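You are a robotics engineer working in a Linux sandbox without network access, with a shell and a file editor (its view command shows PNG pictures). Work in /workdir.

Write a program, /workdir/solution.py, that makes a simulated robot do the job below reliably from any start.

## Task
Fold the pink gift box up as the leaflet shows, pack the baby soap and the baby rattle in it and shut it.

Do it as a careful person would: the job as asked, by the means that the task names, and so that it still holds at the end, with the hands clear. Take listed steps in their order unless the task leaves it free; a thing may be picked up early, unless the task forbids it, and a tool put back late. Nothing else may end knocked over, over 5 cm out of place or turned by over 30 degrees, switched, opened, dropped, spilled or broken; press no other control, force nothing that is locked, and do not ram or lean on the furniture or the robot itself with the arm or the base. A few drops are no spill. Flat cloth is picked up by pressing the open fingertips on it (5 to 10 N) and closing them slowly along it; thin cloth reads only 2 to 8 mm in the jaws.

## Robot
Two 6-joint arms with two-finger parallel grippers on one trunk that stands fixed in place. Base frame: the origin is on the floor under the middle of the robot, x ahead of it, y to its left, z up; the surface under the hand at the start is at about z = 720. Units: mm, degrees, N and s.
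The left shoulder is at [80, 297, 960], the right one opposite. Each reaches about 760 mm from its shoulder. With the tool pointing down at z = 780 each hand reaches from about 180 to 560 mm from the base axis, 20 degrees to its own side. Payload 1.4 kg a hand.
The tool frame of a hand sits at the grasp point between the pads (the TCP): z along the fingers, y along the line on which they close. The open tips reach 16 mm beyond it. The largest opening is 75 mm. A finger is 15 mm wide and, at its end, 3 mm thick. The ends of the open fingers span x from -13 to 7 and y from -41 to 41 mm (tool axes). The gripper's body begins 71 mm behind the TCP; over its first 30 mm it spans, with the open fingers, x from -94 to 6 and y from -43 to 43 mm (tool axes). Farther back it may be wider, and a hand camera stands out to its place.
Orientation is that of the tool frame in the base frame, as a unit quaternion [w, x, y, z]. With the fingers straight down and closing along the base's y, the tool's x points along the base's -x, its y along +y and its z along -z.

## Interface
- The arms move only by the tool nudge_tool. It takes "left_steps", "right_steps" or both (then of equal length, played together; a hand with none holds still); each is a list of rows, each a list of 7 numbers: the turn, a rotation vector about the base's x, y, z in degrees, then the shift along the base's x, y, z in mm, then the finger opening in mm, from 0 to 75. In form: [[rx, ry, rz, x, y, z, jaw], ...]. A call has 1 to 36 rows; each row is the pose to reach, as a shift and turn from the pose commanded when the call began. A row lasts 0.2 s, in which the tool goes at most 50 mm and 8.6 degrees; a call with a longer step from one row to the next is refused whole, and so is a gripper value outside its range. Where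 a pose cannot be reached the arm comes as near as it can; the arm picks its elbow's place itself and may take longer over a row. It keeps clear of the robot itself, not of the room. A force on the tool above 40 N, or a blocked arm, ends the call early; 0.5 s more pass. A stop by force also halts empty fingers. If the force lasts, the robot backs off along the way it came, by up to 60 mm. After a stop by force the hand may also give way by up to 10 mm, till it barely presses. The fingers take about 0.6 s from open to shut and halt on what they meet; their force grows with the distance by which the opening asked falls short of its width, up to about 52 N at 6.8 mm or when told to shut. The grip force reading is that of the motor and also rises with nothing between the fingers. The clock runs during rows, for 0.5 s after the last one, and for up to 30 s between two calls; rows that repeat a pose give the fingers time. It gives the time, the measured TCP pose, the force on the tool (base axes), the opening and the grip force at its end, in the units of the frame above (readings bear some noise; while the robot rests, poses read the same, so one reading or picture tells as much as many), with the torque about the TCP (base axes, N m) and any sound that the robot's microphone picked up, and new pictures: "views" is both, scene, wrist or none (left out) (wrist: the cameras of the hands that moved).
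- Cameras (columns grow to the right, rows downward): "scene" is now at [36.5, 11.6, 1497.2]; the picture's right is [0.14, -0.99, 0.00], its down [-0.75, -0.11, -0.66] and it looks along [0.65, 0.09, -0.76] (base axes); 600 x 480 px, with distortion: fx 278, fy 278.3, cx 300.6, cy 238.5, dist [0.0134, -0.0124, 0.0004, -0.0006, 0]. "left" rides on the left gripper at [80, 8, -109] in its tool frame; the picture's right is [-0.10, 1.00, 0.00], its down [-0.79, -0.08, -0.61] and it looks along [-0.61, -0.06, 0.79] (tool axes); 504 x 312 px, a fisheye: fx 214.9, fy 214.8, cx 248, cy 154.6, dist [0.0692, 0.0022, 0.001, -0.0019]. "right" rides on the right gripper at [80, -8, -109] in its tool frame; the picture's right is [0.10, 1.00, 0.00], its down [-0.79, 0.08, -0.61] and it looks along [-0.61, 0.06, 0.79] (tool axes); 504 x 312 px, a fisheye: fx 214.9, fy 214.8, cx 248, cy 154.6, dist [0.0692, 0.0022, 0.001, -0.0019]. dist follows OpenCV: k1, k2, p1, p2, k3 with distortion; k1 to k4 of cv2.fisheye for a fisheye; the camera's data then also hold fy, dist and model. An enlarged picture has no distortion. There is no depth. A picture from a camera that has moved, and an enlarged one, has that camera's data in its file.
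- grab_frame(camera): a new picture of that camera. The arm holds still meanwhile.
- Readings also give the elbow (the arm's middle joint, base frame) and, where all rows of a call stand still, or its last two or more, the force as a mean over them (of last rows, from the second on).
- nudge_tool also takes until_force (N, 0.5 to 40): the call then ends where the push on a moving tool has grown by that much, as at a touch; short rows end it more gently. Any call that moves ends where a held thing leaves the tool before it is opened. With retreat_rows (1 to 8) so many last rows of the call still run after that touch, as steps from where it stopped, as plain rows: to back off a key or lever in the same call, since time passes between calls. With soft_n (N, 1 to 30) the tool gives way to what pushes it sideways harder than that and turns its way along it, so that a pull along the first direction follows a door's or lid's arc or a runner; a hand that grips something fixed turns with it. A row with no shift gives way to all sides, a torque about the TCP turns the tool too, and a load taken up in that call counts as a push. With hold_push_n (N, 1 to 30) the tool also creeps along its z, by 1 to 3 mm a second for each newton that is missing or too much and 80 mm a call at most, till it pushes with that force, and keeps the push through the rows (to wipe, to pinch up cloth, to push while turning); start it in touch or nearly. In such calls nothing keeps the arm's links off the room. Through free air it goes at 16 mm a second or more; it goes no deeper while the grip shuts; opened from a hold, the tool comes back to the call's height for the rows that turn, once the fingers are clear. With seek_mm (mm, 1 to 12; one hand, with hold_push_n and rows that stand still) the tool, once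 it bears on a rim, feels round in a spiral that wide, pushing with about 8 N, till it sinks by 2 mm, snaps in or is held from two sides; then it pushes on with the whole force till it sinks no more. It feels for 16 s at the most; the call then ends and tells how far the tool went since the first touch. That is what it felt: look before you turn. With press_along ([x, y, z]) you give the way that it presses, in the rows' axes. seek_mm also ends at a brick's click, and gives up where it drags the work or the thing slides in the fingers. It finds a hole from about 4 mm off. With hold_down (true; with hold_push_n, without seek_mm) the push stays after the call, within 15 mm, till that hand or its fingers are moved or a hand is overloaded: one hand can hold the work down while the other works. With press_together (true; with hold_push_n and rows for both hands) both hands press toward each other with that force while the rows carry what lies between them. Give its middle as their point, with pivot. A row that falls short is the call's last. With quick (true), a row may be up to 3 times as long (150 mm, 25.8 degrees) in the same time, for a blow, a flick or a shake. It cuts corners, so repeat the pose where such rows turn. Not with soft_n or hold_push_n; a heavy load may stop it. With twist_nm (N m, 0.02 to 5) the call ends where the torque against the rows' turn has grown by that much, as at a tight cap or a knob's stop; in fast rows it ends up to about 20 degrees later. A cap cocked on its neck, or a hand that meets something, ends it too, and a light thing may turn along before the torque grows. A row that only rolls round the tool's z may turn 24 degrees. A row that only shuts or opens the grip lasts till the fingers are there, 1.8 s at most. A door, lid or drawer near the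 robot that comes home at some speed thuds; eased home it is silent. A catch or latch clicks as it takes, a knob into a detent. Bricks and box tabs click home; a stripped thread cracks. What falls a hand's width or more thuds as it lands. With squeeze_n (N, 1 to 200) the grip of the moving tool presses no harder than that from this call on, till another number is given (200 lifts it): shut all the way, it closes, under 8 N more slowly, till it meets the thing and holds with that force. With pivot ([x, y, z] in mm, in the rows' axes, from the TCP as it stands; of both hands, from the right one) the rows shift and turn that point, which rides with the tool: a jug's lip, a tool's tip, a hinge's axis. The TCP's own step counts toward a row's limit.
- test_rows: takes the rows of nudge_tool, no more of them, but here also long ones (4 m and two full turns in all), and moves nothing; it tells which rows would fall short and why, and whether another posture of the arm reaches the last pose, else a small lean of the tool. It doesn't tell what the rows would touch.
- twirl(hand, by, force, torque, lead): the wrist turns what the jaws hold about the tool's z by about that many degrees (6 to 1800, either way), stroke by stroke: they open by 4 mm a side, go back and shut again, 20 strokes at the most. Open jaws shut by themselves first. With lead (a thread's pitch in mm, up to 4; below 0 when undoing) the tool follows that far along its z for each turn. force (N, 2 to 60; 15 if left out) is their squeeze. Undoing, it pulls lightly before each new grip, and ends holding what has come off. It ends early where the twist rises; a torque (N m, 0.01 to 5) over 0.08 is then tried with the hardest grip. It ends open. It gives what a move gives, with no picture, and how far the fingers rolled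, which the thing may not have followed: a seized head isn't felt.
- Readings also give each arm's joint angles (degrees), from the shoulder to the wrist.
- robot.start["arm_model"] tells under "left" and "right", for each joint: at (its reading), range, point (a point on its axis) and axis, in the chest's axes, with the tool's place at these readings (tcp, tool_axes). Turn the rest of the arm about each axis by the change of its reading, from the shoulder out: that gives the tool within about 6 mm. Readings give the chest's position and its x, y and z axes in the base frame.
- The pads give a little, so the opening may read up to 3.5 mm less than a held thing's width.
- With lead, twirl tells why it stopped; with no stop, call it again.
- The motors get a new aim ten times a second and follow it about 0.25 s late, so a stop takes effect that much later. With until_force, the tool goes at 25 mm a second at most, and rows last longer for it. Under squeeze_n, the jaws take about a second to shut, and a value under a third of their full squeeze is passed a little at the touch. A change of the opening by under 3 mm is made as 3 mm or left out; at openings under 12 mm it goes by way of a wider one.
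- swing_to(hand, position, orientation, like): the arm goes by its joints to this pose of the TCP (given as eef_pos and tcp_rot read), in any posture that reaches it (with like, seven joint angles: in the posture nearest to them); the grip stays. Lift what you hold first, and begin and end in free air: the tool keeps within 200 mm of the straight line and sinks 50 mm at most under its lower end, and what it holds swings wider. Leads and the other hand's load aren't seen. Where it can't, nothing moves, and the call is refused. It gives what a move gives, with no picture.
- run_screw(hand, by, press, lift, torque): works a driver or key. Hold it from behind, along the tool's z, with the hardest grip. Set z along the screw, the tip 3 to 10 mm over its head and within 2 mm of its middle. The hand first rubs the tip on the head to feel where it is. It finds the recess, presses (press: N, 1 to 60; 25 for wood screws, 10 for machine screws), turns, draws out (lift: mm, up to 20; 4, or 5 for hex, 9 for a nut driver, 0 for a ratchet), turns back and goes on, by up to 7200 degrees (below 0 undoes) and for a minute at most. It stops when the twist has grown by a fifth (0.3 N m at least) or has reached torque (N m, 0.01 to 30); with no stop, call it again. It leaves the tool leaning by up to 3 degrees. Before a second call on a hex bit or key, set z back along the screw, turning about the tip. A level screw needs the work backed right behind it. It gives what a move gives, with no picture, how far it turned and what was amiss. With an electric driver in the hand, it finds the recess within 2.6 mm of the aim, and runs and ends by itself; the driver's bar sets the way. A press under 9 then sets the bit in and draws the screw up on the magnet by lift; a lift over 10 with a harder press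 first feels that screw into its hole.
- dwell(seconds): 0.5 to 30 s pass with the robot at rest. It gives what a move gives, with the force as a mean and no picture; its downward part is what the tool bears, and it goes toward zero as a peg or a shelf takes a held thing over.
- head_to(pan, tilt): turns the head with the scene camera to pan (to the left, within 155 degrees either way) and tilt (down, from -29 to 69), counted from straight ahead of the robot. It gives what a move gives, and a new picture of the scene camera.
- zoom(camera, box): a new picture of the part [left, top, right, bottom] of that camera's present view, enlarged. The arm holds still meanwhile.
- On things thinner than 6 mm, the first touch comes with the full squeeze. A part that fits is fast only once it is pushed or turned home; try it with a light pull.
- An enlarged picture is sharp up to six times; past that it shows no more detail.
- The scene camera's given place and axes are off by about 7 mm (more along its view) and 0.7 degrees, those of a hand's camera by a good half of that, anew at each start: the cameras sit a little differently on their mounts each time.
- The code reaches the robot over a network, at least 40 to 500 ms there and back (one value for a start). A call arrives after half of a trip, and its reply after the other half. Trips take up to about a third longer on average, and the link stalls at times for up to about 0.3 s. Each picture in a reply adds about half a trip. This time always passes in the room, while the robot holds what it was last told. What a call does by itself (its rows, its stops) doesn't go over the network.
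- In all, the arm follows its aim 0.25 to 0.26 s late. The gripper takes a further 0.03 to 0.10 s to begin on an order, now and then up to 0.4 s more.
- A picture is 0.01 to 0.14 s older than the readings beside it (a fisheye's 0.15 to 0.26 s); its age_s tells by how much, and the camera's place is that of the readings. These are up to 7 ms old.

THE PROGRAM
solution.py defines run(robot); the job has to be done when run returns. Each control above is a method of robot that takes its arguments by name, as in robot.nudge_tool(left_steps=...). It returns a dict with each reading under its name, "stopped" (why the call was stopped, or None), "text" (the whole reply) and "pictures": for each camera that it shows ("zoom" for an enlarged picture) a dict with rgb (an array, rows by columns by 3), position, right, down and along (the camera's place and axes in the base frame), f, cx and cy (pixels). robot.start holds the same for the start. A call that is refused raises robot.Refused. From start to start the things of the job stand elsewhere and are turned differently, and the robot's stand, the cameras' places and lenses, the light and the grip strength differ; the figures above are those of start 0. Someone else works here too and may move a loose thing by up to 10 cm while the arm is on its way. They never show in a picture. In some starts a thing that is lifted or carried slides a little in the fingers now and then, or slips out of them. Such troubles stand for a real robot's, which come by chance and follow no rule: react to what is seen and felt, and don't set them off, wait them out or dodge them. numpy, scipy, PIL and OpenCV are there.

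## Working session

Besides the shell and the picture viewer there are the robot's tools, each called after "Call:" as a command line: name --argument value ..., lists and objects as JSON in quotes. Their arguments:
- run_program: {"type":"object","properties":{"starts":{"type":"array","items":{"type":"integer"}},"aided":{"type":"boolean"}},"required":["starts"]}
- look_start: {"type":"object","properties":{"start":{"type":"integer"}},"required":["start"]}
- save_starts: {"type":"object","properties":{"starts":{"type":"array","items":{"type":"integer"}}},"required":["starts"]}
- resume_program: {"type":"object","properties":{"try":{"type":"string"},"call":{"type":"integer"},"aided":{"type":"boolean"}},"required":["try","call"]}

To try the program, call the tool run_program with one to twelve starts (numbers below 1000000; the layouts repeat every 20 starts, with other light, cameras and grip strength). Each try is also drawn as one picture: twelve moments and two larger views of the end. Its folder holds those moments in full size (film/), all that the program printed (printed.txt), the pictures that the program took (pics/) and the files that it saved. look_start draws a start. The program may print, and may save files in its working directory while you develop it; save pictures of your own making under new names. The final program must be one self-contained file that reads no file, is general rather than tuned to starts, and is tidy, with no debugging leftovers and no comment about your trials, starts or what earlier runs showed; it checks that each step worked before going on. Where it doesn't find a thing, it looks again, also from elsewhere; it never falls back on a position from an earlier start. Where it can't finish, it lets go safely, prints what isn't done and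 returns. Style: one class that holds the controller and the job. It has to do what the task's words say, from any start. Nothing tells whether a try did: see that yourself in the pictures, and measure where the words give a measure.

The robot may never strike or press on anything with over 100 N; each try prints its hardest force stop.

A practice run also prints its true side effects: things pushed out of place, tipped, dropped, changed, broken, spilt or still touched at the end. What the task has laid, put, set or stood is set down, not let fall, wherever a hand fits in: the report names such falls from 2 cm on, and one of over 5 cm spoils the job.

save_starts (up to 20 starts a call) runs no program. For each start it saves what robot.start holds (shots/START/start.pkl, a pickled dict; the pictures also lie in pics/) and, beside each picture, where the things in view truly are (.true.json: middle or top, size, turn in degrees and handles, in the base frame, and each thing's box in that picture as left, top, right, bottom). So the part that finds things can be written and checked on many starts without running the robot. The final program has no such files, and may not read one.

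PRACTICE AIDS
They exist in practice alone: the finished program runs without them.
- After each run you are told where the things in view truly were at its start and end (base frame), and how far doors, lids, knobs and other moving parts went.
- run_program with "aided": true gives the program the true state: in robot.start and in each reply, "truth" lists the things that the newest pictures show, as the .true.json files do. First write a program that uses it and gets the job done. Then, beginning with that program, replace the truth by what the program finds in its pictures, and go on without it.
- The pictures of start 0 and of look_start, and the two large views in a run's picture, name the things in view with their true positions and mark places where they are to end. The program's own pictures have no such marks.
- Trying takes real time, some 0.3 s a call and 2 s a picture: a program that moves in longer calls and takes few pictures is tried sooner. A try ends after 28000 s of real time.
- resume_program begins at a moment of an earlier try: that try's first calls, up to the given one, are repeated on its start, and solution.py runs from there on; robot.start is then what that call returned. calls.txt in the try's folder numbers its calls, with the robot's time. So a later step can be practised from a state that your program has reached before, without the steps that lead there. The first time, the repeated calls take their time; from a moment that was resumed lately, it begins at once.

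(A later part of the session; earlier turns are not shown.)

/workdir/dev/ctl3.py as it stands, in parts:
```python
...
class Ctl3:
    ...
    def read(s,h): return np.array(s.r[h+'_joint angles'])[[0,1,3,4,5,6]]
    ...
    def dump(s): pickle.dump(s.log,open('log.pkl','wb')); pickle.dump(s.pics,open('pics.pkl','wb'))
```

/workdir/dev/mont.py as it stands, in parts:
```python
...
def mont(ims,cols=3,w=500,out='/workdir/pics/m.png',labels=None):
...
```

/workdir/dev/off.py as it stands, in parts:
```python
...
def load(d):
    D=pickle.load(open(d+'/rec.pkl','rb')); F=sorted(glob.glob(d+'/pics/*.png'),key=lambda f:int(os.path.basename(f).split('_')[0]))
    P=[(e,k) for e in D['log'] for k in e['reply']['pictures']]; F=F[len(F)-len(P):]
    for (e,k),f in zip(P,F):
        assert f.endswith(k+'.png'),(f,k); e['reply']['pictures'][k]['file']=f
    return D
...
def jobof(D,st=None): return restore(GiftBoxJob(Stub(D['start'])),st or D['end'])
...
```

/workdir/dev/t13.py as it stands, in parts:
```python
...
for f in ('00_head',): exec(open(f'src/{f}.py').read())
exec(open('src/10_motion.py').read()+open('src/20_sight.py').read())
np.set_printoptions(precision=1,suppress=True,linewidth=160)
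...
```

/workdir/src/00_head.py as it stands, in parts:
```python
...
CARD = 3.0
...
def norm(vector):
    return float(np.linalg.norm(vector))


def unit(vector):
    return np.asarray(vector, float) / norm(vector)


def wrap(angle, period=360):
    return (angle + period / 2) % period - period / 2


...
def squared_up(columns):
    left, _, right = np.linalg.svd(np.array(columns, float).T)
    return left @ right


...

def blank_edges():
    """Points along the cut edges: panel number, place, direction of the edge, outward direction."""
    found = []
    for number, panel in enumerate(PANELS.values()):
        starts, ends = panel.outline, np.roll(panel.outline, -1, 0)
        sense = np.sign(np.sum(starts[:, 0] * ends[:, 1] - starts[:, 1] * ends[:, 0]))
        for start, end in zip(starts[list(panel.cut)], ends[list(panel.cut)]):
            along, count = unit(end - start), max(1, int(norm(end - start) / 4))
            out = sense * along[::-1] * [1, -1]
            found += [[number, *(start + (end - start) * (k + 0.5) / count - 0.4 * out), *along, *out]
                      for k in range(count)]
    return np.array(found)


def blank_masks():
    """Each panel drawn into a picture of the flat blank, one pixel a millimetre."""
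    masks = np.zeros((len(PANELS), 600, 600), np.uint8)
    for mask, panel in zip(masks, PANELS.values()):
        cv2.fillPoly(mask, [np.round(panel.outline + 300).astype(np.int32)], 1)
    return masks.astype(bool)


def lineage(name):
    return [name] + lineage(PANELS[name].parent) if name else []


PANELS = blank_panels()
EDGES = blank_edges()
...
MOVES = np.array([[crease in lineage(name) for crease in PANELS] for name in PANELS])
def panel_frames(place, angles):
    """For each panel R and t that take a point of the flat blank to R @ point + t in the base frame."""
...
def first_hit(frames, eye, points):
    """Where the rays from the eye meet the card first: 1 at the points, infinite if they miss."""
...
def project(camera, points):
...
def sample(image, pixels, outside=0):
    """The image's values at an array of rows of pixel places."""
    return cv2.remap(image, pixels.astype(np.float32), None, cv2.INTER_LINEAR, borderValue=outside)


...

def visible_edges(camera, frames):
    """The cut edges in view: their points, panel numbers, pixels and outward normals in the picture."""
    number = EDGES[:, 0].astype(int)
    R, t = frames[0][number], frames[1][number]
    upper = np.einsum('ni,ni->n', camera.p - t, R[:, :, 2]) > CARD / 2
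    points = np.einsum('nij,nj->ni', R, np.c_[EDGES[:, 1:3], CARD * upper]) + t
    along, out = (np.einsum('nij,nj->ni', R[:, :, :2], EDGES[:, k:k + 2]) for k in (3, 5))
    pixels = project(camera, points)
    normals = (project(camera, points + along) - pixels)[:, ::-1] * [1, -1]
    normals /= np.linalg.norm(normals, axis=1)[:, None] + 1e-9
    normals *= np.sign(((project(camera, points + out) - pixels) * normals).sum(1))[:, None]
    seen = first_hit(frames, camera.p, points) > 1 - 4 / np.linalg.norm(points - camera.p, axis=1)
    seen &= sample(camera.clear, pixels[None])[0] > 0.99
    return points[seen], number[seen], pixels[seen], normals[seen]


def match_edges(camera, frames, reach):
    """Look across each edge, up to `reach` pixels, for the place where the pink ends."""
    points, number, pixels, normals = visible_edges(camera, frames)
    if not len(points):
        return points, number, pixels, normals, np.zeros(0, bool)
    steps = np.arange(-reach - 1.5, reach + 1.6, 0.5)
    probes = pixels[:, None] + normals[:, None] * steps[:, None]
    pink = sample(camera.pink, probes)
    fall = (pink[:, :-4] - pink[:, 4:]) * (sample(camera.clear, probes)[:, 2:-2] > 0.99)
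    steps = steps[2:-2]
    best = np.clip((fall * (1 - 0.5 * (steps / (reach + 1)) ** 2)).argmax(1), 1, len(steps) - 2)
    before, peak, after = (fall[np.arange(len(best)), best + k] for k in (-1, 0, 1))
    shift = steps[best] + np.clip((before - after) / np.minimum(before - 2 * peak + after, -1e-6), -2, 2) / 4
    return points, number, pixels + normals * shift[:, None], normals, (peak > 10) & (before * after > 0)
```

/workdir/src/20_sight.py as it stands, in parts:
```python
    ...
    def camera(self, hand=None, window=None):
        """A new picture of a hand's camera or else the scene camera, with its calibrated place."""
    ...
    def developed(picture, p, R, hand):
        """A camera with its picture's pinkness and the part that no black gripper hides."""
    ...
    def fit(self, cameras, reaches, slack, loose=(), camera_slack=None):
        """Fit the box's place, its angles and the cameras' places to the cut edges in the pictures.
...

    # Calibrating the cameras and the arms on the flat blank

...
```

```bash
cd /workdir && python3 - <<'EOF'
p='src/00_head.py'; t=open(p).read()
a=t.index('def blank_edges('); b=t.index('def blank_masks(')
t=t[:a]+'''def blank_edges():
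    """Points along the panels' edges: panel number, place, direction, outward direction, cut or crease."""
    found = []
    for number, panel in enumerate(PANELS.values()):
        starts, ends = panel.outline, np.roll(panel.outline, -1, 0)
        sense = np.sign(np.sum(starts[:, 0] * ends[:, 1] - starts[:, 1] * ends[:, 0]))
        for edge, (start, end) in enumerate(zip(starts, ends)):
            along, count = unit(end - start), max(1, int(norm(end - start) / 4))
            out = sense * along[::-1] * [1, -1]
            found += [[number, *(start + (end - start) * (k + 0.5) / count - 0.4 * out), *along, *out,
                       edge in panel.cut] for k in range(count)]
    return np.array(found)


'''+t[b:]
a=t.index('def visible_edges('); b=t.index('def match_edges(')
t=t[:a]+'''def visible_edges(camera, frames, wanted=slice(None)):
    """Cut edges and outlines in view: their points, panel numbers, pixels and outward normals there."""
    edges = EDGES[wanted]
    number = edges[:, 0].astype(int)
    R, t = frames[0][number], frames[1][number]
    upper = np.einsum('ni,ni->n', camera.p - t, R[:, :, 2]) > CARD / 2
    points = np.einsum('nij,nj->ni', R, np.c_[edges[:, 1:3], CARD * upper]) + t
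    along, out = (np.einsum('nij,nj->ni', R[:, :, :2], edges[:, k:k + 2]) for k in (3, 5))
    across = np.cross(along, points - camera.p)
    across *= (np.sign((across * out).sum(1)) / np.linalg.norm(across, axis=1))[:, None]
    pixels = project(camera, points)
    normals = (project(camera, points + along) - pixels)[:, ::-1] * [1, -1]
    normals /= np.linalg.norm(normals, axis=1)[:, None] + 1e-9
    normals *= np.sign(((project(camera, points + across) - pixels) * normals).sum(1))[:, None]
    seen = first_hit(frames, camera.p, points) > 1 - 4 / np.linalg.norm(points - camera.p, axis=1)
    seen &= (edges[:, 7] > 0) | np.isinf(first_hit(frames, camera.p, points + 2 * across))
    seen &= sample(camera.clear, pixels[None])[0] > 0.99
    return points[seen], number[seen], pixels[seen], normals[seen]


def edge_support(camera, frames, wanted):
    """How many of the wanted edge points have pink inside and less of it outside, less those that don't."""
    _, _, pixels, normals = visible_edges(camera, frames, wanted)
    if not len(pixels):
        return 0.0
    pink = sample(camera.pink, pixels[:, None] + normals[:, None] * np.arange(-3, 3.1)[:, None])
    fall = (pink[:, :-3] - pink[:, 3:]).max(1)
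    return float(np.sum(np.clip(fall / 20, 0, 1) * (pink.max(1) > 20) - 0.4))


'''+t[b:]
open(p,'w').write(t)
p='src/20_sight.py'; t=open(p).read()
t=t.replace('''    # Calibrating the cameras''','''    def scan(self, cameras, unsure):
        """Try each unsure panel at all angles in its range, and keep the one that the pictures bear out."""
        for name, (low, high) in unsure.items():
            later = [k for k, other in enumerate(PANELS) if other in unsure and name in lineage(other)[1:]]
            own = MOVES[:, list(PANELS).index(name)] & ~MOVES[:, later].any(1)
            wanted = own[EDGES[:, 0].astype(int)]

            def support(angle):
                frames = panel_frames(self.place, {**self.angles, name: angle})
                return sum(edge_support(camera, frames, wanted) for camera in cameras)

            self.angles[name] = max(np.arange(low, high + 1, 2.0), key=support)

    def track(self, cameras, unsure, slack):
        """Bring the box's place and angles up to date; gives the share of its edges that were found."""
        loose = {name: 3 for name, angle in self.angles.items() if abs(angle) > 1 or name in unsure}
        expected = dict(self.angles)
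        self.fit(cameras, (3 * slack, 2 * slack, 6, 4), slack, {**loose, **dict.fromkeys(unsure, 40)})
        self.angles.update({name: expected[name] for name in PANELS if name not in loose})
        self.scan(cameras, unsure)
        return self.fit(cameras, (5, 3, 2, 2), slack, loose)[0]

    # Calibrating the cameras''')
open(p,'w').write(t)
EOF
cat > dev/t23.py <<'EOF'
exec(open('dev/off.py').read())
import time
TN={'inner wall':'inner','wall top':'top','front wall':'front','right front ear':'right front ear','left front ear':'left front ear','right side':'right side','left side':'left side','back wall':'back','right back ear':'right back ear','left back ear':'left back ear','lid':'lid','right lid wing':'right wing','left lid wing':'left wing','lid flap':'flap'}
def draw(s,c):
    im=np.clip(c.rgb,0,255).astype(np.uint8)[...,::-1].copy(); im=cv2.resize(im,None,fx=2,fy=2)
    P,n,px,N,ok=match_edges(c,panel_frames(s.place,s.angles),2); px0=project(c,P)
    for a,o in zip(px0,ok): cv2.circle(im,tuple(int(x) for x in a*2+1),2,(0,255,0) if o else (255,0,0),-1)
    return im
if __name__=='__main__':
  D=load('runs/043_start0'); s=jobof(D,pickle.load(open('dev/cal_start0.pkl','rb'))); rng=np.random.default_rng(0); ims=[]; lab=[]
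  for run in ('030','031','032','034','035','036','041'):
    for k,c in enumerate(pickle.load(open(f'runs/{run}_start0/pics.pkl','rb'))):
        if c['cam']!='zoom': continue
        T={}
        for t in c['truth']:
            if t['name']=='pink gift box': place=np.array([*t['centre'][:2],t['yaw']]); tilt=t['tilt']
            elif t['name'][14:] in TN: T[TN[t['name'][14:]]]=t['now']
        if len(T)<14 or tilt>2: print(run,k,'skip',len(T)); continue
        place=place+[0,-3,0]
        cam=s.developed(c,c['position']+s.head_shift,s.head_turn@squared_up([c[k] for k in('right','down','along')]),None)
        s.place=place+rng.normal(size=3)*[3,3,1.5]; s.angles={n:T.get(n,0)+rng.normal()*2*(abs(T.get(n,0))>1) for n in PANELS}
        names=[n for n in T if T[n]>5 and n!='top' and not(T['inner']>80 and (n in('inner','front') or 'front ear' in n))]; un={n:(T[n]-rng.uniform(5,35),T[n]+rng.uniform(5,35)) for n in rng.choice(names,min(2,len(names)),False)} if names else {}
        un={n:un[n] for n in PANELS if n in un}
        for n in un: s.angles[n]=np.mean(un[n])
        t0=time.time(); sh=s.track([cam],un,5)
        print(run,k,round(sh,2),wrap(s.place-place),{n:round(s.angles[n]-T[n]) for n in un},{n:round(s.angles[n]-T[n]) for n in T if abs(s.angles[n]-T[n])>3.5 and n not in un},round(time.time()-t0,1)); ims.append(draw(s,cam)); lab.append(f'{run} {k}')
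  pickle.dump((ims,lab),open('/tmp/ims.pkl','wb'))
EOF
python3 dev/t23.py
```

```text
031 1 skip 11
031 2 skip 12
031 3 skip 12
031 4 skip 12
031 5 skip 12
031 6 skip 12
031 7 skip 12
032 0 skip 12
032 1 skip 12
032 2 skip 12
032 3 skip 12
032 4 skip 11
032 5 skip 11
032 6 skip 11
032 7 skip 12
032 8 skip 12
034 0 skip 11
034 1 skip 11
034 2 skip 11
034 3 skip 12
034 4 skip 12
034 5 skip 12
034 6 skip 12
034 7 skip 12
034 8 skip 12
034 9 skip 12
034 10 skip 12
034 11 skip 12
035 0 skip 12
035 1 skip 12
035 2 skip 12
035 3 skip 12
035 4 skip 12
035 5 skip 12
035 6 skip 12
035 7 skip 12
035 8 skip 12
035 9 skip 11
036 0 skip 12
036 1 skip 12
036 2 skip 12
036 3 skip 12
036 4 skip 12
036 5 skip 12
036 6 skip 12
036 7 skip 12
036 8 skip 11
041 0 skip 12
041 1 skip 12
041 2 skip 12
041 3 skip 12
041 4 skip 12
041 5 skip 12
041 6 skip 12
041 7 skip 12
```

```bash
cd /workdir && python3 - <<'EOF'
import pickle
for run,k in(('031',1),('035',3)):
    c=pickle.load(open(f'runs/{run}_start0/pics.pkl','rb'))[k]; print([(t['name'][14:],t.get('now')) for t in c['truth']])
EOF
cat dev/aid.py | head -30
```

```text
[('', None), ('', None), ('inside', None), ('', None), ('lid flap', 0.7), ('inner wall', 12.1), ('wall top', 0.4), ('right lid wing', 0.1), ('right front ear', 85.6), ('lid', 0.0), ('front wall', 1.0), ('left front ear', 85.0), ('left lid wing', 0.0), ('right side', 85.3), ('back wall', -0.0), ('', None)]
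[('', None), ('', None), ('inside', None), ('', None), ('back wall', 90.5), ('wall top', 84.1), ('front wall', 90.5), ('inner wall', 95.1), ('lid', 1.8), ('left back ear', 90.0), ('right back ear', 90.0), ('right front ear', 90.0), ('left lid wing', 95.1), ('right lid wing', 92.2), ('left side', 90.0), ('right side', 89.8)]
TN={'inner wall':'inner','wall top':'top','front wall':'front','right front ear':'earFR','left front ear':'earFL','right side':'sideR','left side':'sideL','back wall':'back','right back ear':'earBR','left back ear':'earBL','lid':'lid','right lid wing':'wingR','left lid wing':'wingL','lid flap':'flap'}
def truth(r):
    a={};b=None
    for t in r.get('truth') or []:
        if t['name']=='pink gift box': b=(t['centre'],t['yaw'],t['tilt'])
        elif t['name'][14:] in TN: a[TN[t['name'][14:]]]=t['now']
    return b,a
def tr(r,tag=''):
    b,a=truth(r); print('   TRUE',tag,r.get('time_s'),b,{k:v for k,v in a.items() if abs(v)>.5})
```

```bash
cd /workdir && python3 - <<'EOF'
p='dev/t23.py'; t=open(p).read()
t=t.replace("        T={}\n","        T={n:v for n,v in T.items()} if 'T' in dir() else {}; seen=set()\n").replace("T[TN[t['name'][14:]]]=t['now']","T[TN[t['name'][14:]]]=t['now']; seen.add(TN[t['name'][14:]])")
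t=t.replace("        if len(T)<14 or tilt>2","        for n in PANELS: T.setdefault(n,87. if n!='base' else 0)\n        if tilt>2")
t=t.replace("for n in T if T[n]>5 and","for n in seen if T[n]>5 and").replace("for n in T if abs(s.angles","for n in seen if abs(s.angles")
open(p,'w').write(t)
EOF
python3 dev/t23.py
```

```text
031 1 0.75 [-0.03 -0.03  0.37] {'inner': 3, 'right side': 0} {} 0.1
031 2 0.74 [0.87 0.2  0.28] {'right side': -1, 'right back ear': 1} {} 0.1
031 3 0.75 [0.9  0.01 0.27] {'right back ear': 1, 'left front ear': 7} {} 0.1
031 4 0.67 [1.09 0.33 0.23] {'right back ear': 1, 'left back ear': 0} {} 0.1
031 5 0.74 [0.89 0.29 0.34] {'left side': 1, 'left front ear': 1} {} 0.1
031 6 0.67 [1.22 0.57 0.24] {'front': -1, 'right back ear': 1} {} 0.1
031 7 0.72 [1.29 0.35 0.27] {'left side': 1, 'left back ear': 3} {} 0.1
032 0 0.72 [0.75 0.21 0.28] {'right back ear': -3, 'left front ear': 0} {} 0.1
032 1 0.74 [1.02 0.43 0.25] {'front': 4, 'inner': -8} {} 0.1
032 2 0.71 [0.98 0.54 0.26] {'right front ear': -20, 'left side': 1} {} 0.1
032 3 0.73 [0.79 0.44 0.37] {'right front ear': 1, 'right back ear': 1} {'inner': -4} 0.1
032 4 0.71 [1.24 0.74 0.21] {'right side': -1} {} 0.1
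032 5 0.77 [ 1.2   0.87 -0.11] {'front': 0, 'left front ear': 7} {} 0.1
032 6 0.62 [ 1.02  0.66 -0.03] {'right wing': -1, 'left front ear': 11} {} 0.1
032 7 skip 15
032 8 skip 15
034 0 0.66 [0.43 0.16 0.23] {'right back ear': 1, 'left side': 1} {} 0.1
034 1 0.64 [1.33 1.09 0.34] {'right side': -1, 'left side': 1} {'right back ear': 5} 0.1
034 2 0.66 [1.23 0.97 0.41] {'right side': -1, 'right wing': -1} {'right back ear': 4} 0.1
034 3 0.7 [1.2  3.09 0.08] {'flap': 0, 'right wing': 0} {'back': -4, 'right back ear': 4, 'lid': 5} 0.1
034 4 0.68 [0.36 1.82 0.78] {'right back ear': -7, 'left back ear': 9} {'back': -4, 'flap': -8, 'lid': 4} 0.1
034 5 skip 15
034 6 skip 15
034 7 skip 15
034 8 skip 15
034 9 skip 15
034 10 skip 15
034 11 skip 15
035 0 0.33 [1.1  2.85 0.26] {'flap': 2, 'right back ear': -1} {} 0.1
035 1 0.69 [ 1.59  2.12 -0.66] {'back': -3, 'left side': 2} {'lid': 4, 'right front ear': -6} 0.1
035 2 skip 15
035 3 skip 15
035 4 skip 15
035 5 0.56 [ 1.29  1.24 -0.5 ] {'left wing': 15, 'left back ear': -14} {'inner': -4} 0.1
035 6 0.53 [0.95 1.42 0.26] {'right wing': -2, 'left wing': 22} {'right back ear': 4} 0.1
035 7 0.51 [0.92 1.32 0.17] {'back': 0, 'right back ear': -6} {} 0.1
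035 8 skip 15
035 9 0.41 [1.2  1.02 0.21] {'right side': -1, 'left wing': -19} {'right back ear': -4} 0.1
036 0 0.62 [ 1.83  2.57 -0.64] {'right wing': 0, 'left back ear': -9} {'back': -5, 'lid': 7} 0.1
036 1 0.62 [ 1.79  1.16 -0.69] {'lid': 1, 'right side': -1} {'left wing': 4, 'right wing': -4} 0.1
036 2 0.6 [ 1.6   1.16 -0.49] {'left side': -4, 'left wing': -16} {'left back ear': -5} 0.1
036 3 0.66 [ 1.6   0.98 -0.53] {'flap': -6, 'right wing': 18} {} 0.1
036 4 0.61 [ 1.59  1.   -0.64] {'back': 1, 'left side': -24} {'right wing': 7} 0.1
036 5 0.63 [ 1.62  0.9  -0.62] {'right side': -1, 'left side': -25} {'flap': -7, 'right wing': 6} 0.1
036 6 0.63 [ 1.83  1.03 -0.67] {'right wing': 7, 'left wing': -10} {'left side': -4, 'inner': 4} 0.1
036 7 0.73 [ 1.7   2.23 -0.49] {'flap': -9, 'right wing': 19} {'back': -4, 'lid': 5} 0.1
036 8 0.59 [1.49 3.   0.3 ] {'flap': 4, 'left wing': -2} {'back': -4, 'right front ear': -6} 0.1
041 0 0.81 [1.71 1.77 0.14] {'lid': 4, 'left back ear': -9} {'front': -4} 0.1
041 1 0.8 [1.68 1.41 0.07] {'flap': -3, 'right side': -1} {'lid': 4} 0.1
041 2 0.74 [1.7  1.5  0.06] {'flap': -3, 'right side': -1} {'right wing': 4, 'lid': 4} 0.1
041 3 0.75 [1.73 2.19 0.44] {'lid': 4, 'left side': 2} {} 0.1
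041 4 0.69 [1.73 2.44 0.21] {'lid': 4, 'right back ear': -5} {'right wing': 8} 0.1
041 5 0.56 [ 1.61  0.73 -0.01] {'right side': -1, 'left wing': -25} {} 0.1
041 6 0.78 [ 1.57  1.09 -0.01] {'right side': -1, 'right wing': 18} {'left side': -6} 0.1
041 7 0.71 [ 1.7   1.03 -0.01] {'back': -2, 'left wing': -5} {} 0.1
```

```bash
cd /workdir && python3 - <<'EOF'
import sys,pickle
sys.path.insert(0,'dev'); from mont import mont
ims,lab=pickle.load(open('/tmp/ims.pkl','rb'))
sel=['031 1','034 3','036 7','041 1']
mont([ims[lab.index(x)][60:760,200:1200] for x in sel],2,900,labels=sel)
EOF
```

```text
(no output)
```

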